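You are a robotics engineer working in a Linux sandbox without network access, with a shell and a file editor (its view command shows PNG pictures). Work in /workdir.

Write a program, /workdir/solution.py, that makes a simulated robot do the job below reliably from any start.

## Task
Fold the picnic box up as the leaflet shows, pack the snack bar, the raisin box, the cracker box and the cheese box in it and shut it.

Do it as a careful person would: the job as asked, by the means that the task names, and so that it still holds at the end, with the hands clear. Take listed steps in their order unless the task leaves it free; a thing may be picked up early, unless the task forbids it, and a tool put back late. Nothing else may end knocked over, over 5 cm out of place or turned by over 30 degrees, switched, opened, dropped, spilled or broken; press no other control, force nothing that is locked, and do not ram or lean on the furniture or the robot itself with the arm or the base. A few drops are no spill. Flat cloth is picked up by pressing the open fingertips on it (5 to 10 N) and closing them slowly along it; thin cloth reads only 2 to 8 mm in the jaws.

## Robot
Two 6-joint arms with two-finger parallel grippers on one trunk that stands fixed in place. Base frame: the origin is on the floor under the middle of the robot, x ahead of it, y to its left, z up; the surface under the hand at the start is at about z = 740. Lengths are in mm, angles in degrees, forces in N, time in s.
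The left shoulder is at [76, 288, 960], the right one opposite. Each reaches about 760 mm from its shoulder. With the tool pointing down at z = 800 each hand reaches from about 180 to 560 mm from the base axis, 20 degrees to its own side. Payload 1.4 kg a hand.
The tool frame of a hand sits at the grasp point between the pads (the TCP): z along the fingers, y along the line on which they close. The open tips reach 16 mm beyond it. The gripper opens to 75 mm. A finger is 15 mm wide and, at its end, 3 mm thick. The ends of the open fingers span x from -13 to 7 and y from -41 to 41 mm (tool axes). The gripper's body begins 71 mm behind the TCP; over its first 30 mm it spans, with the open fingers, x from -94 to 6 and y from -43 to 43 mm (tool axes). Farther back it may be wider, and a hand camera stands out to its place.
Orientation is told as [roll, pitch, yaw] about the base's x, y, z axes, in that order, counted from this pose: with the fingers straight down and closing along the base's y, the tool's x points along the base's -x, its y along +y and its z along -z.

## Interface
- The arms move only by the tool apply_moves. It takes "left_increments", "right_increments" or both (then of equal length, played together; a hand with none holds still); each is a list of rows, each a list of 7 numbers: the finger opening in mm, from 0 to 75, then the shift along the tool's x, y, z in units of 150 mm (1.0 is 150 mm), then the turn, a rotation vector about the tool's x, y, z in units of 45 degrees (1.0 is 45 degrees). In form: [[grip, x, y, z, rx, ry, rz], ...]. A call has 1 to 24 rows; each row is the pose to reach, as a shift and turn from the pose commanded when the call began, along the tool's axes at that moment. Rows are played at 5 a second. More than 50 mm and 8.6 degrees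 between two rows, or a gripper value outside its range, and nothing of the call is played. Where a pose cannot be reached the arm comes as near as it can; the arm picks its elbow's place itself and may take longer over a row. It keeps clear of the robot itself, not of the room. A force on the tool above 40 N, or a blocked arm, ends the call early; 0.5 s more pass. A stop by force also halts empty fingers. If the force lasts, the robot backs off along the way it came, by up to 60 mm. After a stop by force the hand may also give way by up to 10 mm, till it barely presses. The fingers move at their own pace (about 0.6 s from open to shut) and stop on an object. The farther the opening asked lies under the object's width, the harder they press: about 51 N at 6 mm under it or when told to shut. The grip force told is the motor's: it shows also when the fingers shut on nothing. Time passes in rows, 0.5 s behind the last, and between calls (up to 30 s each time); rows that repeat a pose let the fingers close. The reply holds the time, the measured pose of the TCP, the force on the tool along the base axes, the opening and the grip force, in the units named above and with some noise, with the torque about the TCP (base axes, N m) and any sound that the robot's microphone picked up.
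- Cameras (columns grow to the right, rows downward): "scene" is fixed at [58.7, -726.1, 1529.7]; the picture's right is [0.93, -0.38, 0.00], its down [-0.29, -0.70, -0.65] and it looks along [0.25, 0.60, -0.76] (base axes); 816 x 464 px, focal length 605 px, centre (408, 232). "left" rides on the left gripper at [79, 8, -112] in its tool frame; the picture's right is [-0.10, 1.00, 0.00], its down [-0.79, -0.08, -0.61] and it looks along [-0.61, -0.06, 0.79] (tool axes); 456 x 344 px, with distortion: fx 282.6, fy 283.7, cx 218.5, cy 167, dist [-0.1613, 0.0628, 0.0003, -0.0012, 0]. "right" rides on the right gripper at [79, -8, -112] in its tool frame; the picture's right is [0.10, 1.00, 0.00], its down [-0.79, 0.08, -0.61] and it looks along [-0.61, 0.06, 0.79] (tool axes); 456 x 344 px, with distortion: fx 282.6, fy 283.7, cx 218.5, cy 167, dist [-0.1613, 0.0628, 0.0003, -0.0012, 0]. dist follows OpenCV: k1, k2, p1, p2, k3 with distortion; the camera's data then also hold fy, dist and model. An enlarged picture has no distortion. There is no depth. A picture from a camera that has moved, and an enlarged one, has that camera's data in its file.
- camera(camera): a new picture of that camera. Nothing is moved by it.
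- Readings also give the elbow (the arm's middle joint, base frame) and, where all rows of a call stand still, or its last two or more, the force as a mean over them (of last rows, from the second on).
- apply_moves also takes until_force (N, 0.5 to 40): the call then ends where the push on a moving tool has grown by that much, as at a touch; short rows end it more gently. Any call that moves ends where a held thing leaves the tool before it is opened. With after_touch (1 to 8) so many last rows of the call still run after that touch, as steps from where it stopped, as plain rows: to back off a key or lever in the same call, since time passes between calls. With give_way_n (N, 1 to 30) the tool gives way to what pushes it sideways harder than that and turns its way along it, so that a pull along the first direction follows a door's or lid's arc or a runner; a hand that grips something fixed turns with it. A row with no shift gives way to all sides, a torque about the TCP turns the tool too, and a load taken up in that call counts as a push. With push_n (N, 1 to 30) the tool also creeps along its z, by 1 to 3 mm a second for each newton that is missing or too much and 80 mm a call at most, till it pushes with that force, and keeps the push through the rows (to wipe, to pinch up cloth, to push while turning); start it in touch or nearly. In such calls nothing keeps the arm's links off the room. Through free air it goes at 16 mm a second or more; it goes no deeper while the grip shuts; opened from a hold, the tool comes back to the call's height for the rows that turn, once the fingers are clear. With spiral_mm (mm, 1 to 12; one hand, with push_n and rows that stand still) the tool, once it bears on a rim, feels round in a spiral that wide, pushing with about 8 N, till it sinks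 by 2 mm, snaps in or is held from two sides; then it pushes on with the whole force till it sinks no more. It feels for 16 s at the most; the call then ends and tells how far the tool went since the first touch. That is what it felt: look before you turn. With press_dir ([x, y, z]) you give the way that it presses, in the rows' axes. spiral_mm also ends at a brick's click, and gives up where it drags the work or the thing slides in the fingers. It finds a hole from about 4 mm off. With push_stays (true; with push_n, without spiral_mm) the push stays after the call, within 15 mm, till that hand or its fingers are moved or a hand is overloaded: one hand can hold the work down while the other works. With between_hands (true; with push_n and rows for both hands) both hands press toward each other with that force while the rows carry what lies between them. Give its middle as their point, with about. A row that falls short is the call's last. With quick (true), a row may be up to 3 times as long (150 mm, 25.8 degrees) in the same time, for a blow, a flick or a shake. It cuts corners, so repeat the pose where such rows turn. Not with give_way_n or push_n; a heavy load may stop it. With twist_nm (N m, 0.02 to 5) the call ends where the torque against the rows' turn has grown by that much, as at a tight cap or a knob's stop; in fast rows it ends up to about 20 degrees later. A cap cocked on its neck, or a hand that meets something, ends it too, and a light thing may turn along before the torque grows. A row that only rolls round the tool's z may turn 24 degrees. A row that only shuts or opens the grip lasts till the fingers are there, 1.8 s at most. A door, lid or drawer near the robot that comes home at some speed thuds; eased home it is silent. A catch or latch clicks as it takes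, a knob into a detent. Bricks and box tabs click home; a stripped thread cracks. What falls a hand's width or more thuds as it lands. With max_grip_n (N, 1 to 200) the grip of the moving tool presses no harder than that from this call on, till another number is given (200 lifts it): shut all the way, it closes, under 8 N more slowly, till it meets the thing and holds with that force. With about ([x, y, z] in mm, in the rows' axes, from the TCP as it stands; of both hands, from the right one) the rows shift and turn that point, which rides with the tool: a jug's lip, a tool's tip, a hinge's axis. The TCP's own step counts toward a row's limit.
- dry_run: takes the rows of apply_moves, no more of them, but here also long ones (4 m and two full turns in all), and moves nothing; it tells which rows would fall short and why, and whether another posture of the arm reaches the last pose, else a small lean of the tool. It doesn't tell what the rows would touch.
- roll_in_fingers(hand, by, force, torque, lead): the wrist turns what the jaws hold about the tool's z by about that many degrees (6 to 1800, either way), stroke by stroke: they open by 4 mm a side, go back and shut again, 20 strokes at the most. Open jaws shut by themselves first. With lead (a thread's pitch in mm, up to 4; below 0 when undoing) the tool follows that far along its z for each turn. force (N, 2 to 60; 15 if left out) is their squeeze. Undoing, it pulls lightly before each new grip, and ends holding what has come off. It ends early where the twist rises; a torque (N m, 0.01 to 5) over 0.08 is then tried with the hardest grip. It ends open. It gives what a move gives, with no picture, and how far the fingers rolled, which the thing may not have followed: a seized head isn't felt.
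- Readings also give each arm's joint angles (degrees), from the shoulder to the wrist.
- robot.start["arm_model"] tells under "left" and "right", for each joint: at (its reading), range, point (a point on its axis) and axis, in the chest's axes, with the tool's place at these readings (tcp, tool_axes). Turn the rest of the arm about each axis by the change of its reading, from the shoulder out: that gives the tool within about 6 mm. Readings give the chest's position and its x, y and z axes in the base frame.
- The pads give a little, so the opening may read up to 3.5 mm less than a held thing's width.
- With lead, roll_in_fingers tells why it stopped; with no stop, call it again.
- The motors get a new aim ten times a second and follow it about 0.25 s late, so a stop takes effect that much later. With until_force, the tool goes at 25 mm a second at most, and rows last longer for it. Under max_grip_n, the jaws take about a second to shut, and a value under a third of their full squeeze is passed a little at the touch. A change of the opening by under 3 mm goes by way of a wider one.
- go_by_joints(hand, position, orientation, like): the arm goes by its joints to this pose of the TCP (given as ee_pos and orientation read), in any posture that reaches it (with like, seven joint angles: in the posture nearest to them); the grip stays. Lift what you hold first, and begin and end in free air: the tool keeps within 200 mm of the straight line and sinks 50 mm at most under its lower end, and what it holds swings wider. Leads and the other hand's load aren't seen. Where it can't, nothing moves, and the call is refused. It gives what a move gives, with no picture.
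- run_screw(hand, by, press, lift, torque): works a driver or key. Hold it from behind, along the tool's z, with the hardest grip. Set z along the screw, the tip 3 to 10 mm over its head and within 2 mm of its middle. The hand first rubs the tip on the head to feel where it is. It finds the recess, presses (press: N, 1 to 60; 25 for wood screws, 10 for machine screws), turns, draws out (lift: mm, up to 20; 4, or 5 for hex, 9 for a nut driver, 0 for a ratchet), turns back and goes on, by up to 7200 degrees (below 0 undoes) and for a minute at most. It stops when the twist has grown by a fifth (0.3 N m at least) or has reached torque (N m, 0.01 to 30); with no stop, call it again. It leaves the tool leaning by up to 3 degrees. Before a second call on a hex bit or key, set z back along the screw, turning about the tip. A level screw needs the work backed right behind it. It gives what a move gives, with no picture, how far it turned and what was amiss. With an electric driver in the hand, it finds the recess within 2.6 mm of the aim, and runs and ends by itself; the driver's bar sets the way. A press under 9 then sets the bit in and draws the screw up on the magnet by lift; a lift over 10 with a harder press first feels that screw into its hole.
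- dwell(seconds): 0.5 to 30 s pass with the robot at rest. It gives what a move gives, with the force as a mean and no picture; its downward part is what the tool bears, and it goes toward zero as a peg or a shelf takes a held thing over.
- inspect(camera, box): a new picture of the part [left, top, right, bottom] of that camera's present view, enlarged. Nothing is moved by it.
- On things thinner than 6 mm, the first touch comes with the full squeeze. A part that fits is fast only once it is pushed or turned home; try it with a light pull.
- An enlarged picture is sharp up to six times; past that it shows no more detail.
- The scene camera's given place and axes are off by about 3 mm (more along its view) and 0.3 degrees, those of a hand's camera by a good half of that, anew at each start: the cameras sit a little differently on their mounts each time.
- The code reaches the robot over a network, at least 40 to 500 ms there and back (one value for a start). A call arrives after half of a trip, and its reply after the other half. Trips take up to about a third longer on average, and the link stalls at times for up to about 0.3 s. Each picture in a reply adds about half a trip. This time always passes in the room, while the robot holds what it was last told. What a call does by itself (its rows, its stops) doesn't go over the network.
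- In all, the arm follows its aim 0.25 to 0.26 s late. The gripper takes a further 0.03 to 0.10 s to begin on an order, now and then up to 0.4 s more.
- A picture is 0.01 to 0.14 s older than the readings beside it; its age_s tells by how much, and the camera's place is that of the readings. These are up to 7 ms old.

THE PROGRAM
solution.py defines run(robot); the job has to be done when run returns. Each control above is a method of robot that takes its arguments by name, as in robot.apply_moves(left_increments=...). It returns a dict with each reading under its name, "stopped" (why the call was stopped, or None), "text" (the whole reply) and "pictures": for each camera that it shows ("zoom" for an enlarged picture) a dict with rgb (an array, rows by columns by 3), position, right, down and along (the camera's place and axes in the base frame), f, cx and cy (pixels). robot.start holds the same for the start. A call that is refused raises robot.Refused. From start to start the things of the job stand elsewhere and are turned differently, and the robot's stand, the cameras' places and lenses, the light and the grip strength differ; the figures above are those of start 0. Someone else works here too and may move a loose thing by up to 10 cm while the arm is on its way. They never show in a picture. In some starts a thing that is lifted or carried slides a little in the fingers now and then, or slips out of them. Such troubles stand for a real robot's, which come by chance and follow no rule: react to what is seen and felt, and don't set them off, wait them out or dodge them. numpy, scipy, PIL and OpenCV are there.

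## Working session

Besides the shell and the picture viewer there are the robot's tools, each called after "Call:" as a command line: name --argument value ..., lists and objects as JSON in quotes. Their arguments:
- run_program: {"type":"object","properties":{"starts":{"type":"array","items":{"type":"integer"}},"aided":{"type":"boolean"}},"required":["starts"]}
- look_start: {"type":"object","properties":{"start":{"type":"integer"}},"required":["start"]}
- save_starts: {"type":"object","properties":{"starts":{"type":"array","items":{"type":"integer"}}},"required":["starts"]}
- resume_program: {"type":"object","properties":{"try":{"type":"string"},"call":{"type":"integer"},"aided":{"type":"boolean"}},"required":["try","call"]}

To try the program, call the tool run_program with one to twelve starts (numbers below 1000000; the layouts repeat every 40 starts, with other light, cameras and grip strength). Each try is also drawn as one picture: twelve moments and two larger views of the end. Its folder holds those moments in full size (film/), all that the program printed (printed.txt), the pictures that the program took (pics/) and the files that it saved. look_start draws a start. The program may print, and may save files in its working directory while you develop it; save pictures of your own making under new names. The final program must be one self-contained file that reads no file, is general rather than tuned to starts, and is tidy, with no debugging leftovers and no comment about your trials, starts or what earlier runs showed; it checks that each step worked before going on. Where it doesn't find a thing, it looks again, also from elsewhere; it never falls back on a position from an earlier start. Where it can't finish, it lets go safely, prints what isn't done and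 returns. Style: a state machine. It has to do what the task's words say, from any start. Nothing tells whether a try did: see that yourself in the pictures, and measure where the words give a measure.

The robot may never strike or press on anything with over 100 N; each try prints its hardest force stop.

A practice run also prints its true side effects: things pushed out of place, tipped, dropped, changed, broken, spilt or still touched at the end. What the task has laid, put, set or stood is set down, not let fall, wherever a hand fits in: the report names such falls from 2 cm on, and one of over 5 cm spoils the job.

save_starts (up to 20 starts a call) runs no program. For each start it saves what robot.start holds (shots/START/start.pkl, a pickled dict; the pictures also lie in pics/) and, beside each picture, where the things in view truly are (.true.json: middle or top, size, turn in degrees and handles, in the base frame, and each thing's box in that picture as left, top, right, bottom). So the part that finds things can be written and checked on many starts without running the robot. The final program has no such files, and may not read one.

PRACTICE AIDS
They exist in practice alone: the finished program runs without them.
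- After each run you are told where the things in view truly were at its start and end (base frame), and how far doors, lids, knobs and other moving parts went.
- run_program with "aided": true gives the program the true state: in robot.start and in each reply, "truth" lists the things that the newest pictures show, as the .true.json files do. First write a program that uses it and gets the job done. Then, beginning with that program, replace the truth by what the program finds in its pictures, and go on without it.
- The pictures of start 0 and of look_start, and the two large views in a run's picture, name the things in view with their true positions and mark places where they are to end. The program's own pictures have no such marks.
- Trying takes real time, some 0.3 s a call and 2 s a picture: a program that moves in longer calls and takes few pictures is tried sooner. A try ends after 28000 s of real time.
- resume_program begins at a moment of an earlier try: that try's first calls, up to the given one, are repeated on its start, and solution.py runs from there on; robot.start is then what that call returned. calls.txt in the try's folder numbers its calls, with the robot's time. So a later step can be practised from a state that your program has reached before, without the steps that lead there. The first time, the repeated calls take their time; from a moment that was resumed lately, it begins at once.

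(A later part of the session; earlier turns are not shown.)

```bash
cd /workdir; cat src/rig.py; cat src/dev.py; cat mk.py
```

```text
class Rig:
    """Moves the two hands and takes pictures, in true poses, and knows what is in the way."""

    MARGINS = vec(18, 14, 45, 60, 14, 10)

    def __init__(self, robot):
        self.robot, self.reading = robot, robot.start
        self.hands = [Hand(robot.start, name) for name in HANDS]
        self.scene_error = np.zeros(6)
        self.box, self.snacks = None, {}
        self.worker, self.clicks = self.hands[0], 0

    def note(self, *words, **more): pass

    def other(self, hand):
        return self.hands[hand is self.hands[0]]

    def play(self, rows, **options):
        """Play rows of (joint angles, opening) for each hand. Card that slips from between the fingers is no reason to stop."""
        for _ in range(40):
            count = max(len(r) for r in rows.values())
            size = int(np.ceil(count / np.ceil(count / 24)))
            rows = {hand: r + r[-1:] * (count - len(r)) for hand, r in rows.items()}
            increments = {hand.name + "_increments": hand.increments(r[:size]) for hand, r in rows.items()}
            try:
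                self.reading = self.robot.apply_moves(**increments, **options)
            except self.robot.Refused as refusal:
                self.reading = {**self.reading, "heard": None, "stopped": "refused (%s)" % refusal}
            self.clicks += str(self.reading.get("heard")).count("click")
            stopped = self.reading["stopped"] or ""
            if stopped or any("out of reach" in key for key in self.reading):
                still = {hand: (hand.q, hand.goal) for hand in self.hands if stopped and hand not in rows}
                for hand in [*rows, *still]:
                    self.take_reading(hand)
                row = re.search(r"row (\d+).*left the tool", stopped)
                require(row and not any(len(hand.load) for hand in rows), "a move was cut short, " + (stopped or "out of reach"))
                for hand, (q, goal) in still.items():
                    self.play({hand: self.joint_rows(hand, [(hand.q, hand.grip), (q, hand.grip)])})
                    hand.goal = goal
                row = min(int(row[1]), size) - 1
                rows = {hand: self.joint_rows(hand, [(hand.q, r[row][1]), r[row]]) + r[row + 1:] for hand, r in rows.items()}
            elif size == count:
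                return
            else:
                rows = {hand: r[size:] for hand, r in rows.items()}
        raise Trouble("a move does not come to its end")

    def take_reading(self, hand):
        hand.q = hand.arm.solve(*read_pose(self.reading, hand.name), hand.q)[0]
        hand.aim, hand.goal = hand.arm.chain(hand.q)[:2], None

    def joint_rows(self, hand, stops, step=44, turn=8.2):
        """Rows that lead by straight lines of the joints through these (joint angles, opening)."""
        rows = []
        for (q0, g0), (q1, g1) in zip(stops, stops[1:]):
            poses = [hand.arm.chain(q0 + (q1 - q0) * k)[:2] for k in np.linspace(0, 1, 5)]
            need = max(max(np.linalg.norm(b[0] - a[0]) / step, np.degrees(np.linalg.norm(logm(a[1].T @ b[1]))) / turn)
                       for a, b in zip(poses, poses[1:]))
            n = max(1, int(np.ceil(4 * need)))
            rows += [(q0 + (q1 - q0) * k / n, g0 + (g1 - g0) * k / n) for k in range(1, n + 1)]
        return rows

    def move(self, paths, step=20.0, turn=6.0, **options):
        """Lead each hand by straight lines through its poses, all in step."""
        stops = {hand: [(hand.q, hand.grip)] for hand in paths}
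        legs = [list(zip([hand.pose()] + path, path)) for hand, path in paths.items()]
        for pairs in zip(*legs):
            need = max(max(np.linalg.norm(b.p - a.p) / step, np.degrees(np.linalg.norm(logm(a.R.T @ b.R))) / turn,
                           np.linalg.norm((b.push - a.push) * vec(1, 1, 0.4)) / 2.5) for a, b in pairs)
            n = max(1, int(np.ceil(need - 0.01)))
            for hand, (a, b) in zip(paths, pairs):
                for k in np.arange(1, n + 1) / n:
                    q = hand.command(a.p + (b.p - a.p) * k, a.R @ expm(logm(a.R.T @ b.R) * k), stops[hand][-1][0])[2]
                    stops[hand].append((q + hand.strain(q, a.push + (b.push - a.push) * k), a.grip + (b.grip - a.grip) * k))
        self.play({hand: self.joint_rows(hand, s) for hand, s in stops.items()}, **options)
        for hand, path in paths.items():
            hand.goal = path[-1]

    def felt_pose(self, hand):
        """The true pose of the hand by its last reading."""
        return Pose(*hand.true_pose(*read_pose(self.reading, hand.name), hand.q), self.opening(hand))

    def felt_tip(self, hand):
        return tip_of(self.felt_pose(hand))

    def opening(self, hand):
        return self.reading[hand.name + "_opening"]

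    def holds(self, hand):
        """Whether something keeps the fingers from closing as far as they are told to."""
        return self.opening(hand) > hand.grip + 0.7

    def force(self, hand):
        return np.array(self.reading[hand.name + "_wrist_force"])

    def lag(self, hand):
        """How far the hand is from where it is told to be."""
        return read_pose(self.reading, hand.name)[0] - hand.aim[0]

    def true_up(self, hand):
        """In free air: make up for what the hand has fallen short of its command."""
        if np.linalg.norm(self.lag(hand)) > 3.5:
            goal = hand.q, hand.grip
            self.take_reading(hand)
            self.play({hand: self.joint_rows(hand, [(hand.q, hand.grip), goal])})

    def set_grip(self, hand, grip, **options):
        self.play({hand: [(hand.q, grip)] * 2}, **options)

    def wait(self, seconds):
        self.reading = self.robot.dwell(seconds=seconds)

    def room(self, hand, q, grip, others=None):
        """The arm's distances from table, box, stand, other arm and snacks, and how far its elbow is from straight."""
        balls = hand.balls(q, grip)
        out = np.r_[np.full(5, 500.0), q[2] - hand.arm.lo[2]]
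        out[0] = (balls[:, 2] - balls[:, 3]).min() - TABLE
        out[2] = stand_gap(balls[4:])
        out[3] = gap(balls, self.other(hand).balls() if others is None else others)
        if self.box is not None:
            out[1] = card_gaps(balls[6:], self.box).min()
        if self.snacks:
            out[4] = gap(balls, np.vstack([snack.balls() for snack in self.snacks.values()]))
        return out

    def reach(self, hand, pose, miss=1.5):
        """Joint angles for a pose, or None if the arm can't take it."""
        q, off = hand.command(pose.p, pose.R, hand.arm.q0)[2:]
        return q if off <= miss else None

    def plan(self, hand, pose):
        """Rows that take the hand through free air to a pose, or None."""
        here, start = hand.pose(), (hand.q, hand.grip)
        goal = (hand.command(pose.p, pose.R, hand.arm.q0)[2], pose.grip)
        others = self.other(hand).balls()
        least = np.minimum(self.MARGINS, np.minimum(self.room(hand, *start, others), self.room(hand, *goal, others)) - 2)

        def aside(a, shift):
            return hand.command(a.p + shift, a.R, hand.arm.q0)[2], a.grip

        def free(a, b):
            n = int(np.abs(b[0] - a[0]).max() / 2.5) + 2
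            shares = sorted(np.arange(1, n + 1) / n, key=lambda k: abs(k - 0.5))
            return all((self.room(hand, a[0] + (b[0] - a[0]) * k, a[1] + (b[1] - a[1]) * k, others) >= least).all() for k in shares)

        shifts = [vec(x, hand.side * y, z) for x, y, z in ((0, 0, 45), (0, 45, 45), (0, 0, 100), (-50, 60, 80), (0, 130, 90), (-60, 0, 170), (0, 200, 160))]
        leave = [start] + [s for s in (aside(here, d) for d in shifts + [-70 * here.R[:, 2]]) if free(start, s)]
        enter = [goal] + [s for s in (aside(pose, d) for d in shifts + [-70 * pose.R[:, 2]]) if free(s, goal)]
        home = (hand.command(*self.rest_pose(hand)[:2], hand.arm.q0)[2], pose.grip)
        ways = [[start, a] + via + [b, goal] for a in leave for b in enter for via in ([], [home])]
        for way in sorted(ways, key=lambda w: sum(np.abs(b[0] - a[0]).max() for a, b in zip(w, w[1:]))):
            if all(free(a, b) for a, b in zip(way[1:-2], way[2:-1])):
                return self.joint_rows(hand, way[:1] + [b for a, b in zip(way, way[1:]) if b is not a])
        return None

    def rest_pose(self, hand, grip=None):
        return Pose(vec(310, hand.side * 460, 900), axes(-EZ, vec(-1, hand.side * 0.3, 0)), hand.grip if grip is None else grip)

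    def travel(self, goals, **options):
        """Take hands through free air to their poses: together if they keep clear of each other, else in turn."""
        plans = {hand: self.plan(hand, pose) for hand, pose in goals.items()}
        if len(plans) == 2:
            (a, rows_a), (b, rows_b) = plans.items()
            if not (rows_a and rows_b) or any(
                    gap(a.balls(*rows_a[min(i, len(rows_a) - 1)]), b.balls(*rows_b[min(i, len(rows_b) - 1)])) < self.MARGINS[3]
                    for i in range(max(len(rows_a), len(rows_b)))):
                for hand in sorted(goals, key=lambda h: -gap(h.balls(self.reach(h, goals[h], 50)), self.other(h).balls())):
                    self.travel({hand: goals[hand]}, **options)
                return
        require(all(plans.values()), "there is no free way for the %s hand" % next(iter(plans)).name)
        self.play(plans, **options)

    def look(self, hand, true=True):
        """A picture of a hand's camera, or of the scene camera for None."""
        name = hand.name if hand else "scene"
        picture = self.robot.camera(camera=name)["pictures"][name]
        if hand is None:
            view = View(picture)
            if true:
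                view.R, view.p = view.R @ expm(np.radians(self.scene_error[3:])).T, view.p + self.scene_error[:3]
            return view
        view = View(picture, hand.cast)
        if true:
            view.R, view.p = hand.camera(hand.reading_of(view))
        return view


# ---------------- development harness
import pickle, base64, zlib, time, sys
TN = {'front wall': 'front', 'back wall': 'back', 'lid': 'lid', 'tuck flap': 'tuck', 'lid flap': 'tuck'}
for s_ in HANDS:
    TN.update({s_ + ' outer wall': s_ + ' outer', s_ + ' wall top': s_ + ' top', s_ + ' inner wall': s_ + ' inner', s_ + ' front ear': s_ + ' front ear', s_ + ' back ear': s_ + ' back ear', s_ + ' lid wing': s_ + ' wing'})
def short(n): return ''.join(w[0] for w in n.split()).upper() if ' ' in n else n[:2]
OUT = []
def print(*a):
    OUT.append(' '.join(map(str, a))); open('notes.txt', 'a').write(OUT[-1] + '\n')
class Counted:
    def __init__(s, robot, n): s.robot, s.n, s.start, s.Refused, s.log, s.truth = robot, n, robot.start, robot.Refused, [], robot.start.get('truth', []); s.known = {}
    def __getattr__(s, name):
        def call(**kw):
            r = getattr(s.robot, name)(**kw); s.n += 1; s.truth = r.get('truth', s.truth); s.known.update({t['name']: t for t in s.truth})
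            s.log.append((s.n, name, {k: v for k, v in r.items() if k not in ('pictures', 'arm_model')}, [h.q.copy() for h in s.job.hands]))
            odd = [str(v)[:90] for k, v in r.items() if v and (k == 'stopped' or 'out of reach' in k or 'sound' in k or 'heard' in k)]
            if odd: print('   !', s.n, *odd)
            return r
        return call
def overlay(v, B, k=1):
    im = cv2.resize(v.rgb[:, :, ::-1], None, fx=k, fy=k, interpolation=cv2.INTER_CUBIC).copy(); Rs, ts = B.frames()
    for i, n in enumerate(NAMES):
        o = PANELS[n][3]; P = np.vstack([np.linspace(a, b, 8) for a, b in zip(o, np.roll(o, -1, 0))]); px, ok = v.project(np.c_[P, np.full(len(P), 1.5)] @ Rs[i].T + ts[i])
        q = np.round(((px + .5) * k - .5) * 16).astype(np.int32)
        for j in range(len(q) - 1):
            if ok[j] and ok[j + 1]: cv2.line(im, tuple(map(int, q[j])), tuple(map(int, q[j + 1])), (0, 0, 255), 1, cv2.LINE_AA, 4)
    return im
class Dev(Job):
    def note(self, *words, views=(), box=None, found=None):
        R = self.robot; T = {t['name']: t for t in R.truth}; out = [R.n, *[round(float(w), 1) if isinstance(w, (float, np.floating)) else w.round(1).tolist() if isinstance(w, np.ndarray) else w for w in words]]
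        if found is not None:
            for n, s in found.items():
                t = R.known.get(n); out.append(n[:4] + (' NONE' if s is None else ' %d %d' % (s.x, s.y) + ('L' if s.size[2] != SNACKS[n][2] else '') + (' (%.0f %.0f %.0f%s)' % (s.x - t['centre'][0], s.y - t['centre'][1], (s.yaw - t['yaw'] + 90) % 180 - 90, ' tilt' * (t['tilt'] > 3)) if t else '')))
            if found: pickle.dump(([(v.rgb, v.R, v.p, v.f, v.centre, v.dist) for v in views], vars(self.box), vars(self.box), list(R.known.values())), open('s%03d.pkl' % R.n, 'wb'))
        elif box is not None:
            out = out[:3] + ['est', round(box.x, 1), round(box.y, 1), round(box.yaw, 1), {short(k): round(float(a)) for k, a in box.folds.items() if k in words[2]}, 'mis', round(float(misfit(views, box)), 3)]
            for i, v in enumerate(views): cv2.imwrite('z%03d%s.png' % (R.n, 'abcd'[i]), overlay(v, box))
            pickle.dump(([(v.rgb, v.R, v.p, v.f, v.centre, v.dist) for v in views], vars(self.box), vars(box), R.truth), open('m%03d.pkl' % R.n, 'wb'))
        elif self.box is not None:
            h = self.worker; p, Rm = h.true_pose(*read_pose(self.reading, h.name), h.q); g = h.pose()
            out += ['tip', self.box.local(p + Rm @ vec(-1.5, 0, 16)).round().astype(int).tolist(), 'd', ((p + 16 * Rm[:, 2] - g.p - 16 * g.R[:, 2]) @ rot(EZ, self.box.yaw)).round().astype(int).tolist(), 'a', int(np.degrees(np.linalg.norm(logm(Rm.T @ g.R)))), 'F', [int(x) for x in self.reading[h.name + '_wrist_force']], 'H', int(self.reading[self.other(h).name + '_wrist_force'][2])]
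        if 'picnic box' in T:
            b = T['picnic box']; out += ['|', int(b['centre'][0]), int(b['centre'][1]), int(b['yaw'] + 90), *(['tilt', b['tilt']] if b['tilt'] else [])]
            out += [' '.join('%s%d' % (short(TN.get(n[11:], n)), round(t['now'])) for n, t in T.items() if 'now' in t and abs(t['now']) > 1.9)]
        print(*out)
    def tab(self, hand, *w):
        T = {t['name'][11:]: t.get('now') for t in self.robot.truth}; o, t, i = (T.get(hand.name + n, 0) for n in (' outer wall', ' wall top', ' inner wall'))
        p = vec(108.2, 1.5) + 63.1 * vec(cos(o), sin(o)) + 6.9 * vec(cos(o + t), sin(o + t)) + 63.8 * vec(cos(o + t + i), sin(o + t + i))
        print(self.robot.n, 'tab', *w, o, t, i, p.round(1), 'open', self.reading[hand.name + '_opening'], self.reading[hand.name + '_finger_force'], [int(x) for x in self.reading[hand.name + '_wrist_force']])
    def zoom(self, w=110, at=(0, 0, 40)):
        px = View(self.scene_picture).project(self.box.at(*at)[None])[0][0]
        r = self.robot.inspect(camera='scene', box=[int(max(0, px[0] - w)), int(max(0, px[1] - w * .57)), int(min(816, px[0] + w)), int(min(464, px[1] + w * .57))])
        cv2.imwrite('z%03ds.png' % self.robot.n, r['pictures']['zoom']['rgb'][:, :, ::-1])
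    def tipshot(self, hand):
        r = self.robot.inspect(camera=hand.name, box=[150, 75, 302, 189])
        cv2.imwrite('z%03dt.png' % self.robot.n, r['pictures']['zoom']['rgb'][:, :, ::-1])
def pack(o):
    if isinstance(o, dict): return {k: pack(v) for k, v in o.items()}
    if isinstance(o, list): return [pack(v) for v in o]
    if isinstance(o, Pose): return ('POSE', tuple(o))
    if type(o).__name__ in ('Hand', 'Arm', 'Box', 'Snack'): return ('OBJ', type(o).__name__, pack(vars(o)))
    return o
def unpack(o):
    if isinstance(o, dict): return {k: unpack(v) for k, v in o.items()}
    if isinstance(o, list): return [unpack(v) for v in o]
    if isinstance(o, tuple) and len(o) == 2 and isinstance(o[0], str) and o[0] == 'POSE': return Pose(*o[1])
    if isinstance(o, tuple) and len(o) == 3 and isinstance(o[0], str) and o[0] == 'OBJ':
        x = object.__new__(globals()[o[1]]); vars(x).update(unpack(o[2])); return x
    return o
def snap(job, state):
    d = {k: v for k, v in vars(job).items() if k not in ('robot', 'carried')}; d['worker'] = job.hands.index(job.worker); d['reading'] = {k: v for k, v in job.reading.items() if k not in ('pictures', 'truth', 'text')}
    d['rim'] = job.rim and (job.hands.index(job.rim.hand), *job.rim[1:])
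    open('snap_%s_%d.txt' % (state, job.robot.n), 'w').write(base64.b64encode(zlib.compress(pickle.dumps((job.robot.n, state, pack(d))))).decode())
    print('==', state, job.robot.n, 't', job.reading.get('time_s'))
def watched(state):
    def f(self, *a):
        snap(self, state)
        return 'done' if state == LAST else getattr(Job, state)(self, *a)
    return f
for s_ in [*STATES, 'recover']: setattr(Dev, s_, watched(s_))
def run(robot):
    if SNAP:
        n, state, d = pickle.loads(zlib.decompress(base64.b64decode(SNAP))); job = object.__new__(Dev); vars(job).update(unpack(d))
        job.robot = Counted(robot, n); job.worker = job.hands[job.worker]; state = FIRST or state
        job.rim = d.get('rim') and Rim(job.hands[d['rim'][0]], *d['rim'][1:]); job.box = job.box.folded({})
        for x in job.snacks.values(): vars(x).setdefault('parked', True); vars(x).setdefault('packed', False)
    else:
        job = Dev(Counted(robot, 0)); state = 'survey'; job.scene_picture = dict(robot.start['pictures']['scene'], rgb=np.zeros((464, 816, 3), np.uint8))
    job.robot.job = job
    try:
        if state == 'exp': state = job.exp()
        job.run(state)
    finally:
        job.note('end')
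        sys.stdout.write('\n'.join([x for x in OUT[:-TAIL] if x.startswith('Trying')] + OUT[-TAIL:]) + '\n')
        pickle.dump(job.robot.log, open('log.pkl', 'wb'))
"""mk.py [LAST] [snapfile [FIRST]]: build a development solution.py;  mk.py final: the clean one"""
import sys,os,re
a=sys.argv[1:]+['']*3
src=''.join(open(f'/workdir/src/{n}.py').read() for n in('base','model','geo','view','hand','snack','rig','skills','job'))
if a[0]=='final':
    src=src.replace("    def note(self, *words, **more): pass\n\n","")
    src=re.sub(r'(?m)^ *self\.(note|tab)\(.*\n','',src)
else:
    src+=f"\nTAIL={os.environ.get('TAIL',40 if a[1] else 1)}\nLAST={a[0]!r}\nFIRST={a[2]!r}\nSNAP={open(a[1]).read() if a[1] else ''!r}\n"+open('/workdir/src/dev.py').read()
    if a[2].startswith('exp'): src+='\n'+open('/workdir/src/exp.py').read()
compile(src,'solution','exec')
open('/workdir/solution.py','w').write(src)
```

```bash
cd /workdir; cat src/model.py src/geo.py; cat tmp/e14.py tmp/e22.py tmp/ed.py
```

```text
TABLE = 740.0
BOARD = 3.0
FLAT = 25.0
EAR_IN = 83.0
ROLLED_IN = 65.0
WING_IN = 72.0
WORKPLACE = (411.0, 0.0, 0.0)


def blank():
    """The panels of the flat blank: name -> (parent, hinge point, outward direction, outline).

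    The box frame has u from the front wall to the lid and v to the left, from the middle of the floor."""
    def both_ways(half):
        return half + [(u, -v) for u, v in half[::-1]]

    ear = [(70, 105), (127.2, 105), (124.6, 142), (111.4, 167.2), (70, 167.2)]
    wing = [(132, 96.5), (253.3, 96.5), (234, 151), (187, 151), (164, 138), (145, 123), (134.6, 108)]
    panels = {
        "floor": (None, (0, 0), (1, 0), both_ways([(-66.5, 108.2), (66.5, 108.2)])),
        "front": ("floor", (-66.5, 0), (-1, 0), both_ways([(-129, 105), (-66.5, 105)])),
        "back": ("floor", (66.5, 0), (1, 0), both_ways([(66.5, 105), (129.5, 105)])),
        "lid": ("back", (129.5, 0), (1, 0), both_ways([(129.5, 96.5), (259, 96.5)])),
        "tuck": ("lid", (259, 0), (1, 0), both_ways([(259, 92.5), (297, 92.5), (307, 88), (314, 80), (316.4, 72)])),
    }
    for side, s in (("left", 1), ("right", -1)):
        for name, parent, v0, outline in (
            ("front ear", "front", 105, [(-u, v) for u, v in ear]),
            ("back ear", "back", 105, ear),
            ("wing", "lid", 96.5, wing),
            ("outer", "floor", 108.2, [(-68, 108.2), (68, 108.2), (68, 171.3), (-68, 171.3)]),
            ("top", side + " outer", 171.3, [(-63.5, 171.3), (63.5, 171.3), (63.5, 178.2), (-63.5, 178.2)]),
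            ("inner", side + " top", 178.2, [(-63.4, 178.2), (63.4, 178.2), (60.7, 239), (-60.7, 239)]),
        ):
            panels[side + " " + name] = (parent, (0, s * v0), (0, s), [(u, s * v) for u, v in outline])
    out = {}
    for name, (parent, hinge, way, outline) in panels.items():
        outline = np.array(outline, float)
        if cv2.contourArea(outline.astype(np.float32), oriented=True) < 0:
            outline = outline[::-1]
        out[name] = (parent, vec(*hinge, BOARD / 2), vec(*way, 0), outline)
    return out


PANELS = blank()
NAMES = list(PANELS)


def within(outline, uv, margin=0.0):
    """Which of these points lie in a convex outline, grown by the margin."""
    side = np.roll(outline, -1, 0) - outline
    normal = np.c_[side[:, 1], -side[:, 0]] / np.linalg.norm(side, axis=1)[:, None]
    return (uv @ normal.T - (outline * normal).sum(1) <= margin).all(1)


def outline_points():
    """Points along the panels' edges: panel number, place, outward normal, and whether the edge is a crease."""
    rows = []
    for i, name in enumerate(NAMES):
        outline = PANELS[name][3]
        for a, b in zip(outline, np.roll(outline, -1, 0)):
            n = max(1, round(np.linalg.norm(b - a) / 6))
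            along = unit(b - a)
            rows += [(i, *(a + (b - a) * (k + 0.5) / n), along[1], -along[0]) for k in range(n)]
    rows = np.array(rows)
    u, v = np.abs(rows[:, 1:3]).T
    notch = (rows[:, 1] < -128) & (v < 13)
    tabs = (v > 238) & (u > 19) & (u < 51)
    rows = list(rows[~notch & ~tabs])
    rows += [(NAMES.index("front"), -129 + 10 * np.cos(a), 10 * np.sin(a), -np.cos(a), -np.sin(a)) for a in (-1, -0.5, 0, 0.5, 1)]
    rows = np.array(rows)
    crease = np.any([within(p[3], rows[:, 1:3] + 0.5 * rows[:, 3:5]) for p in PANELS.values()], 0)
    return rows[:, 0].astype(int), rows[:, 1:3], rows[:, 3:5], crease


EDGE_PANEL, EDGE_AT, EDGE_NORMAL, EDGE_CREASE = outline_points()


class Box:
    """Where the box stands and how far each crease is folded, in degrees."""

    def __init__(self, x, y, yaw, folds=None):
        self.x, self.y, self.yaw = x, y, yaw
        self.folds = {**dict.fromkeys(NAMES, 0.0), **(folds or {})}

    def toward(self, goal, share):
        """The box moved by this share of the way to a pose (x, y, yaw)."""
        return Box(*(vec(self.x, self.y, self.yaw) * (1 - share) + vec(*goal) * share), self.folds)

    def is_at(self, goal, near):
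        return np.hypot(self.x - goal[0], self.y - goal[1]) < near and abs(self.yaw - goal[2]) < near / 3.5

    def contains(self, snack):
        return (np.abs(self.local(vec(snack.x, snack.y, TABLE))[:2]) < (66, 105)).all()

    def way(self, u, v, z):
        return rot(EZ, self.yaw) @ vec(u, v, z)

    def at(self, u, v, z):
        return vec(self.x, self.y, TABLE) + self.way(u, v, z)

    def local(self, p):
        return (p - vec(self.x, self.y, TABLE)) @ rot(EZ, self.yaw)

    def folded(self, folds):
        return Box(self.x, self.y, self.yaw, {**self.folds, **folds})

    def on(self, name, u, v, z=BOARD / 2):
        """Where this point of the flat blank now is on its panel, and the panel's axes."""
        R, t = (part[NAMES.index(name)] for part in self.frames())
        return R @ vec(u, v, z) + t, R

    def frames(self):
        """For each panel the turn and shift that take its flat points to the base frame."""
        out = {None: (rot(EZ, self.yaw), vec(self.x, self.y, TABLE))}
        for name, (parent, hinge, way, _) in PANELS.items():
            R, t = out[parent]
            fold = expm(vec(way[1], -way[0], 0) * np.radians(self.folds[name]))
            out[name] = (R @ fold, t + R @ (hinge - fold @ hinge))
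        return np.array([out[n][0] for n in NAMES]), np.array([out[n][1] for n in NAMES])


def hand_points(hand, grip):
    """Balls (x, y, z, radius) that cover a gripper, in its tool frame."""
    out = [(-43, 0, z, 31) for z in (-110, -135, -160)]
    out += [(79, 8 if hand == "left" else -8, -112, 20), (45, 0, -115, 8), (15, 0, -118, 8), (-80, 0, -100, 18)]
    out += [(x, y, -80, 11) for x in (-84, -55, -28, -3) for y in (-35, 0, 35)]
    for s in (-1, 1):
        for x, y, z, r in ((-1, 1, 13, 3), (0, 2, 2, 4), (-13, 2, 2, 4), (-2, 5, -15, 6), (-29, 5, -15, 6), (-4, 9, -35, 9),
                           (-25, 9, -35, 9), (-45, 9, -35, 9), (-7, 14, -58, 12), (-35, 14, -58, 12), (-62, 14, -58, 12), (-88, 14, -62, 11)):
            out.append((x, s * (y + grip / 2), z, r))
    return np.array(out, float)


def arm_balls(arm, q, hand, grip, load):
    """Balls (x, y, z, radius) that cover a whole arm at these joint angles, and the load in its fingers."""
    p, R, P, D = arm.chain(q)
    shoulder, elbow, wrist = P[1], P[2], P[3]
    along = unit(wrist - elbow)
    knee = elbow + 14 * along + 58 * np.cross(along, D[2])
    out = [np.r_[shoulder + (elbow - shoulder) * t, 36] for t in (0.2, 0.4, 0.6, 0.8)]
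    out += [np.r_[elbow, 50], np.r_[knee, 45], np.r_[wrist, 44]]
    out += [np.r_[knee + (wrist - knee) * t, 35] for t in (0.2, 0.4, 0.6, 0.8)]
    centre = p + R @ vec(-43, 0, -167)
    out += [np.r_[P[4] + unit(P[4] - centre) * d, 35] for d in (0, 25)] + [np.r_[(wrist + P[4]) / 2, 36]]
    h = np.vstack([hand_points(hand, grip), load])
    return np.vstack([out, np.column_stack([h[:, :3] @ R.T + p, h[:, 3]])])


def gap(a, b):
    return (np.linalg.norm(a[:, None, :3] - b[None, :, :3], axis=2) - a[:, None, 3] - b[None, :, 3]).min()


def stand_gap(balls):
    """Distance of these balls from the robot's own platform and mast."""
    d = np.maximum(np.abs(balls[:, :3] - vec(35, 0, 835)) - vec(120, 445, 27), 0)
    mast = np.hypot(balls[:, 0] + 40, balls[:, 1]) - 45
    return (np.minimum(np.linalg.norm(d, axis=1), mast) - balls[:, 3]).min()


def card_gaps(balls, box):
    """Distance of these balls from each panel."""
    out = []
    for R, t, name in zip(*box.frames(), NAMES):
        outline, c = PANELS[name][3], (balls[:, :3] - t) @ R
        side = np.roll(outline, -1, 0) - outline
        normal = np.c_[side[:, 1], -side[:, 0]] / np.linalg.norm(side, axis=1)[:, None]
        beside = np.maximum((c[:, :2] @ normal.T - (outline * normal).sum(1)).max(1), 0)
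        out.append((np.hypot(beside, np.maximum(np.abs(c[:, 2] - BOARD / 2) - BOARD / 2, 0)) - balls[:, 3]).min())
    return np.array(out)
exec(open('/workdir/tmp/fake.py').read().split("if __name__")[0])
Fake.centre=lambda s:None
F={'back':88,'front':87}
for sd in('left','right'): F.update({sd+n:90 for n in(' outer',' top',' inner',' front ear',' back ear')})
for pose in eval(sys.argv[1]):
    J=make(36);J.box=Box(*pose,F);print(pose)
    J.snacks={n:Snack(n,x,y,a) for n,x,y,a in (('snack bar',500,460,15),('raisin box',385,460,15),('cheese box',500,-460,-15),('cracker box',385,-460,-15))}
    for s in J.snacks.values(): s.parked=True
    J.find_snacks=lambda:None
    find_snack=lambda views,n,box,near=None: near.put(near.x,near.y,near.yaw)
    J.travel({h:J.rest_pose(h) for h in J.hands})
    go(J,sys.argv[2])
exec(open('/workdir/tmp/e21.py').read().split("if __name__=='__main__':\n  J")[0])
J=make(36);h=J.hands[0];J.snacks={}
def body(): return np.array([(x,y,z,0) for x in np.linspace(-94,6,21) for y in (-45,45) for z in (-66,-85)]+[(x,s*y,z,0) for s in(-1,1) for x0,y,z in ((-60,17,-40),(-98,25,-58)) for x in np.linspace(x0,5,5)],float)
for lean in ((45,-14,90),(45,-20,90),(35,-14,90),(30,-8,90),(20,-4,90),(45,-14,70),(45,-20,70),(35,-20,70),(25,-14,70),(25,-20,60),(15,-14,60),(45,-26,55),(30,-26,45),(15,-20,45),(45,-14,110),(70,-28,90),(70,-40,75)):
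    out=[]
    for radius in (46,55):
      for x in (395,415,435):
        J.box=Box(x,0,0,{'back':91,'lid':32,'tuck':51,'left wing':90,'right wing':90,'front':88,**{s+n:90 for s in HANDS for n in (' outer',' top',' inner',' front ear',' back ear')}})
        p=stop_pose(J,h,radius,lean);P=body();P[:,:3]=P[:,:3]@p.R.T+p.p
        c=np.array([card_gaps(x[None],J.box).min() for x in P]) if x==395 else c
        point,face=J.box.on('lid',129.5,0,0);d=-(P[:,:3]-point)@face[:,2];d[(P[:,2]<806)|(np.abs(P[:,1])>100)]=99;i=d.argmin()
        q,miss=h.command(p.p,p.R,h.arm.q0)[2:];p2=stop_pose(J,h,radius,lean,15);q2=h.command(p2.p,p2.R,h.arm.q0)[2]
        if x==395: out.append('| r%d lid %d v%d:'%(radius,d[i],P[i,1]))
        out.append('e%d/%d m%d l%d'%(q[2],q2[2],miss,np.minimum(q-h.arm.lo,h.arm.hi-q)[[0,1,3,4,5]].min()))
    print(lean,*out)
def sub(f,a,b):
    f='/workdir/src/'+f+'.py';s=open(f).read(); assert s.count(a)==1,(f,a,s.count(a)); open(f,'w').write(s.replace(a,b))
```

```bash
cd /workdir; for s in 67 76; do echo == $s; grep -n "== lower_lid" runs/071_start$s/notes.txt; sed -n '/== lower_lid/,$p' runs/071_start$s/notes.txt | head -32 | sed -e 's/LFE[0-9]* //g; s/RFE[0-9]* //g; s/LBE[0-9]* //g; s/RBE[0-9]* //g; s/[LR][OTI][0-9]* //g' | cut -c1-200; ls runs/071_start$s/snap_*lid* runs/071_start$s/snap_rec*; done
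```

```text
== 67
151:== lower_lid 344 t 676.3
== lower_lid 344 t 676.3
349 lowering tip [-55, 6, 127] d [2, 1, -3] a 0 F [1, 1, 0] H 0 | 404 2 1 tu51 li64 fr87 RW90 LW90 RO90
353 measure 304 est 405.7 -0.3 0.9 {'li': 45, 'tu': 45} mis 0.001 | 404 2 1 LW90 RW90 tu51
== shut_lid 353 t 699.6
356 felt tip [-73, 0, 48] d [0, -5, -6] a 2 F [-3, 0, -2] H 0 | 401 -4 8 ba91 fr88 li35 LW90 tu51 RI86
359 tuck 0 [6.1, -1.4, 0.2] [-1.8, 0.1, -0.1] 397.8 tip [-18, -1, 177] d [-2, -1, 0] a 0 F [2, 1, 1] H -1 | 403 -5 7 tu51 ba91 li35 LW90 RW90 RT93
360 tuck 1 [-4.7, -1.4, -0.4] [-0.4, 0.3, 0.0] 397.7 tip [-49, -1, 149] d [-5, -1, 0] a 1 F [4, 2, 0] H -1 | 403 -5 7 tu51 ba91 li50 LW90 fr88 RW90 RI86
361 tuck 2 [-0.7, -3.6, 0.3] [-0.2, 0.6, -0.0] 397.4 tip [-48, -4, 127] d [-1, -4, 0] a 0 F [2, 1, 1] H 1 | 402 -5 7 tu62 ba91 li57 fr88 LW90 RW90 RI86
362 tuck 3 [0.0, -2.8, 1.2] [-0.2, 0.9, -0.4] 396.0 tip [-41, -3, 117] d [-1, -3, 1] a 0 F [-3, -1, 2] H 0 | 402 -5 7 tu75 ba91 li59 fr88 LW90 RW90 RT93
363 tuck 4 [-3.7, -2.8, -0.4] [0.9, 1.2, -0.3] 396.1 tip [-40, -3, 108] d [-4, -3, 0] a 1 F [-1, 1, 2] H 0 | 402 -5 7 tu81 ba91 li63 fr88 LW90 RW90 RT93
364 tuck 5 [-3.1, -2.3, -0.5] [1.8, 1.5, -0.1] 396.1 tip [-37, -2, 102] d [-3, -2, -1] a 1 F [-3, 0, 3] H 0 | 403 -5 7 tu88 ba91 li66 fr88 LW90 RW90 RT93
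365 tuck 6 [-2.2, -2.0, -1.2] [2.5, 1.7, 0.2] 396.1 tip [-39, -2, 92] d [-2, -2, -1] a 1 F [-1, 1, 2] H 0 | 403 -5 7 tu88 ba91 li71 fr88 LW90 RW90 RT93
366 tuck 7 [-1.3, -1.1, 1.5] [2.8, 1.8, -0.2] 398.5 tip [-44, -1, 85] d [1, -1, 1] a 0 F [-2, 0, 2] H 0 | 405 -5 7 tu84 ba91 fr88 li75 LW90 RW90 LO90
367 free tip [-59, -2, 83] d [-2, -2, -2] a 0 F [-4, -2, 1] H 0 | 405 -5 7 ba91 tu51 fr88 li84 LW90 RW90
369 shut tip [-60, -3, 69] d [-2, -3, 4] a 0 F [-4, -2, 26] H 0 | 405 -5 7 ba91 tu2 fr87 li88 LW90 RW90
373 measure 279 est 408.0 -7.1 6.5 {'li': 57, 'tu': 23} mis 0.0 | 404 -5 7 RW90 LW90 tu21
373 trouble tip [-69, -161, 139] d [2, 2, 1] a 0 F [0, 0, 0] H 1 | 404 -5 7 RW90 LW90 tu21
Trying to shut the lid: it does not stay shut.
== recover 373 t 746.1
382 measure 302 est 408.1 -7.7 6.6 {'li': 57, 'tu': 23} mis 0.0 | 404 -5 7 LW90 RW90 tu21 li56 fr87 ba91
== shut_lid 382 t 761.1
384 felt tip [-71, 4, 57] d [2, -1, 4] a 0 F [-1, 0, -4] H -2 | 406 -5 7 ba91 fr87 li55 tu21 LW90 RW90 RO90
386 tuck 0 [-0.2, -1.9, 0.6] [0.0, 0.2, -0.2] 409.1 tip [-25, -2, 177] d [-1, -2, 1] a 0 F [2, 2, 1] H 0 | 404 -5 7 ba91 tu21 li55 LW90 RW90 fr87 RFE90
387 tuck 1 [-1.6, -1.8, -0.8] [0.5, 0.4, 0.1] 409.0 tip [-46, -2, 148] d [-2, -2, -1] a 0 F [3, 2, 0] H 0 | 404 -5 7 ba91 tu21 li57 LW90 RW90 fr87 RFE90
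388 tuck 2 [5.6, -1.3, 2.3] [-1.2, 0.4, -0.6] 407.7 tip [-42, -1, 129] d [4, -1, 2] a 1 F [3, 2, 0] H 0 | 403 -5 7 ba91 tu22 li66 fr87 LW90 RW90 LFE90
389 tuck 3 [3.4, -2.0, 0.4] [-2.2, 0.4, -0.7] 404.9 tip [-37, -2, 117] d [1, -2, 0] a 0 F [-1, -2, 2] H 1 | 401 -6 7 ba91 tu22 li72 fr87 RW90 LW90 LFE90
390 tuck 4 [-3.0, -2.8, -1.4] [-1.4, 0.8, -0.3] 404.6 tip [-39, -3, 107] d [-3, -3, -1] a 1 F [-1, 0, 2] H 0 | 401 -6 7 ba91 tu22 li77 fr87 RW90 LW90 LFE90
391 tuck 5 [4.0, -1.5, 2.2] [-2.6, 0.8, -1.0] 403.1 tip [-30, -2, 104] d [2, -2, 2] a 0 F [0, 0, 2] H 0 | 399 -6 8 ba91 li78 tu22 fr87 RW90 LW90 LFE90
392 tuck 6 [2.6, -0.9, 1.7] [-3.3, 0.8, -1.5] 401.9 tip [-34, -1, 95] d [1, -1, 2] a 0 F [4, 4, 0] H 0 | 398 -6 8 ba91 li84 tu22 fr87 RW90 LW90 LFE90
393 tuck 7 [-0.5, -0.5, 3.5] [-3.2, 0.9, -2.5] 401.6 tip [-44, 0, 87] d [-1, 0, 4] a 0 F [-3, -4, 9] H 0 | 396 -6 8 ba91 tu10 li88 fr87 RW90 LW90 LFE90
394 free tip [-62, -5, 82] d [-6, -5, -2] a 1 F [-4, -1, 1] H 0 | 390 -7 8 ba91 tu22 li84 fr87 RW90 LW90 LFE90
396 shut tip [-65, -5, 69] d [-7, -5, 3] a 1 F [-3, -3, 25] H 0 | 390 -7 8 ba91 fr86 li88 RW90 LW90 LO90
runs/071_start67/snap_lower_lid_344.txt
runs/071_start67/snap_recover_373.txt
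runs/071_start67/snap_recover_400.txt
runs/071_start67/snap_recover_427.txt
runs/071_start67/snap_recover_454.txt
runs/071_start67/snap_recover_464.txt
runs/071_start67/snap_shut_lid_353.txt
runs/071_start67/snap_shut_lid_382.txt
runs/071_start67/snap_shut_lid_409.txt
runs/071_start67/snap_shut_lid_436.txt
runs/071_start67/snap_shut_lid_463.txt
runs/071_start67/snap_shut_lid_473.txt
== 76
166:== lower_lid 376 t 761.4
== lower_lid 376 t 761.4
381 lowering tip [-55, 6, 131] d [1, 1, -1] a 0 F [1, 0, 2] H 0 | 400 -1 -3 tu52 li60 fr88 RW90 LW91 RO90
385 measure 303 est 398.0 -3.3 -2.9 {'li': 44, 'tu': 61} mis 0.005 | 400 -1 -3 RW90 LW91 tu51
== shut_lid 385 t 785.0
388 felt tip [-78, 1, 48] d [-5, -4, -6] a 2 F [-4, -3, 0] H 0 | 388 -3 5 tilt 1 ba91 fr91 li32 LW91 tu51 RI86
390 tuck 0 [18.0, -1.1, 0.3] [-4.0, 0.4, -0.1] 373.6 tip [-6, -1, 177] d [-1, -1, 0] a 0 F [0, 0, 1] H 0 | 389 -6 5 tu54 ba91 li33 LW91 RW90 RT93
391 tuck 1 [-13.4, -2.1, -4.7] [0.0, 0.4, 1.3] 373.6 tip [-58, -2, 144] d [-13, -2, -5] a 3 F [0, 0, 3] H 0 | 389 -6 5 tu51 ba91 li51 LW91 fr91 RW90 RI86
392 tuck 2 [-11.4, 1.3, 0.3] [3.4, 0.1, 1.2] 380.3 tip [-59, 1, 127] d [-5, 1, 0] a 1 F [-3, 2, 5] H 0 | 398 -3 1 tu60 ba91 li56 fr91 LW91 RW90 RI86
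393 tuck 3 [-15.4, -1.3, 0.7] [4.0, -0.0, 1.0] 390.8 tip [-56, -1, 117] d [-5, -1, 1] a 1 F [-10, -1, 6] H 1 | 410 -5 3 tilt 1 ba91 tu80 li61 fr91 LW91 RW90 RI86
394 tuck 4 [-21.7, -7.7, -4.5] [4.0, 0.4, 2.4] 399.8 tip [-58, -8, 103] d [-13, -8, -4] a 3 F [-11, 0, 6] H 1 | 419 -8 6 tilt 2 ba91 tu87 li68 fr91 LW91 RW90 RT93
395 tuck 5 [-25.3, -8.9, -8.1] [4.0, 0.9, 4.0] 405.7 tip [-59, -9, 94] d [-19, -9, -8] a 5 F [-11, 0, 5] H 0 | 427 -9 6 tilt 1 ba91 tu91 li70 fr91 LW91 RW90 RT93
396 tuck 6 [-23.5, -8.8, -9.3] [4.0, 1.4, 4.0] 412.6 tip [-60, -9, 84] d [-17, -9, -9] a 5 F [-13, -1, 5] H 2 | 435 -9 6 ba91 tu92 fr91 li73 LW91 RW90 RT93
397 tuck 7 [-19.0, -7.4, -10.7] [4.0, 1.9, 4.0] 417.4 tip [-62, -7, 73] d [-14, -7, -11] a 5 F [-13, -2, 5] H 0 | 439 -8 7 ba91 tu88 fr91 li77 LW91 RW90 LFE90
398 free tip [-81, -11, 79] d [-25, -11, -5] a 6 F [-1, 2, 4] H 0 | 428 -8 8 ba91 tu51 fr91 li87 LW91 RW90 LFE90
400 shut tip [-84, -12, 67] d [-26, -12, 1] a 6 F [-7, -4, 30] H 1 | 428 -8 8 ba91 tu27 fr91 li88 LW91 RW90 RI87
404 measure 183 est 424.1 -10.1 6.6 {'li': 56, 'tu': 42} mis 0.459 | 426 -8 7 RW90 LW91 tu42
404 trouble tip [-76, -160, 136] d [-1, 1, -1] a 0 F [1, 1, 0] H 0 | 426 -8 7 RW90 LW91 tu42
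Trying to shut the lid: the box is not as it should be.
== recover 404 t 829.8
413 measure 544 est 425.4 -10.5 6.6 {'li': 56, 'tu': 41} mis 0.0 | 426 -8 7 LW91 RW90 tu42 li54 fr91 ba91
== shut_lid 413 t 843.8
415 felt tip [-69, 5, 56] d [4, 0, 3] a 0 F [-3, 0, 0] H 0 | 424 -9 7 ba91 fr91 tu42 li54 LW91 RW90 RO90
417 tuck 0 [2.5, 0.1, -0.2] [-0.7, -0.1, 0.1] 426.6 tip [-22, 0, 176] d [0, 0, 0] a 0 F [1, 1, 0] H 0 | 421 -9 7 ba91 tu42 li50 LW91 RW90 fr91 RO90
418 tuck 1 [-2.9, -1.7, -2.2] [0.1, 0.2, 0.7] 426.5 tip [-48, -2, 147] d [-3, -2, -2] a 0 F [3, 1, 0] H 0 | 421 -9 7 ba91 tu44 li52 LW91 RW90 fr91 RO90
419 tuck 2 [0.5, -2.3, -0.8] [-0.1, 0.4, 1.0] 425.9 tip [-47, -2, 126] d [0, -2, -1] a 0 F [3, 1, 0] H 0 | 421 -9 7 ba91 tu53 li63 fr91 RW90 LW91 RO90
420 tuck 3 [-1.8, -2.3, -1.3] [0.4, 0.7, 1.4] 424.8 tip [-43, -2, 115] d [-3, -2, -1] a 1 F [-4, -1, 3] H 0 | 421 -9 7 ba91 tu53 li70 fr91 RW90 LW91 RO90
421 tuck 4 [-7.7, -2.2, -4.2] [2.7, 1.2, 2.6] 425.5 tip [-44, -2, 104] d [-7, -2, -4] a 2 F [-4, -1, 3] H 0 | 422 -9 8 ba91 tu53 li76 fr91 RW90 LW91 RO90
422 tuck 5 [30.6, 3.7, 15.1] [-4.0, -0.3, -1.9] 417.6 tip [-3, 4, 117] d [23, 4, 15] a 5 F [0, 0, 2] H 0 | 412 -12 10 ba91 li66 tu52 RW90 fr91 LW91 RO90
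423 tuck 6 [2.9, -2.5, -4.5] [-4.0, -0.1, -0.5] 412.8 tip [-34, -2, 89] d [-2, -2, -4] a 1 F [3, 1, 0] H 0 | 408 -14 10 ba91 li85 tu52 fr91 RW90 LW91 RO90
424 tuck 7 [-1.0, -1.4, 2.5] [-3.7, 0.1, -1.3] 416.2 tip [-44, -1, 86] d [2, -1, 2] a 0 F [0, -1, 9] H 1 | 407 -13 9 ba91 li87 tu41 fr91 RW90 LW91 LO90
425 free tip [-61, -3, 80] d [-4, -3, -4] a 1 F [-4, -2, 1] H 0 | 402 -14 9 ba91 li83 tu44 fr91 RW90 LW91 LO90
427 shut tip [-63, -3, 68] d [-5, -3, 2] a 0 F [-3, -3, 25] H 0 | 402 -14 9 ba91 li88 tu33 fr91 RW90 LW91 LO90
runs/071_start76/snap_lower_lid_376.txt
runs/071_start76/snap_recover_313.txt
runs/071_start76/snap_recover_404.txt
runs/071_start76/snap_recover_431.txt
runs/071_start76/snap_recover_441.txt
runs/071_start76/snap_recover_451.txt
runs/071_start76/snap_recover_461.txt
runs/071_start76/snap_recover_62.txt
runs/071_start76/snap_shut_lid_385.txt
runs/071_start76/snap_shut_lid_413.txt
runs/071_start76/snap_shut_lid_440.txt
runs/071_start76/snap_shut_lid_450.txt
runs/071_start76/snap_shut_lid_460.txt
runs/071_start76/snap_shut_lid_470.txt
```

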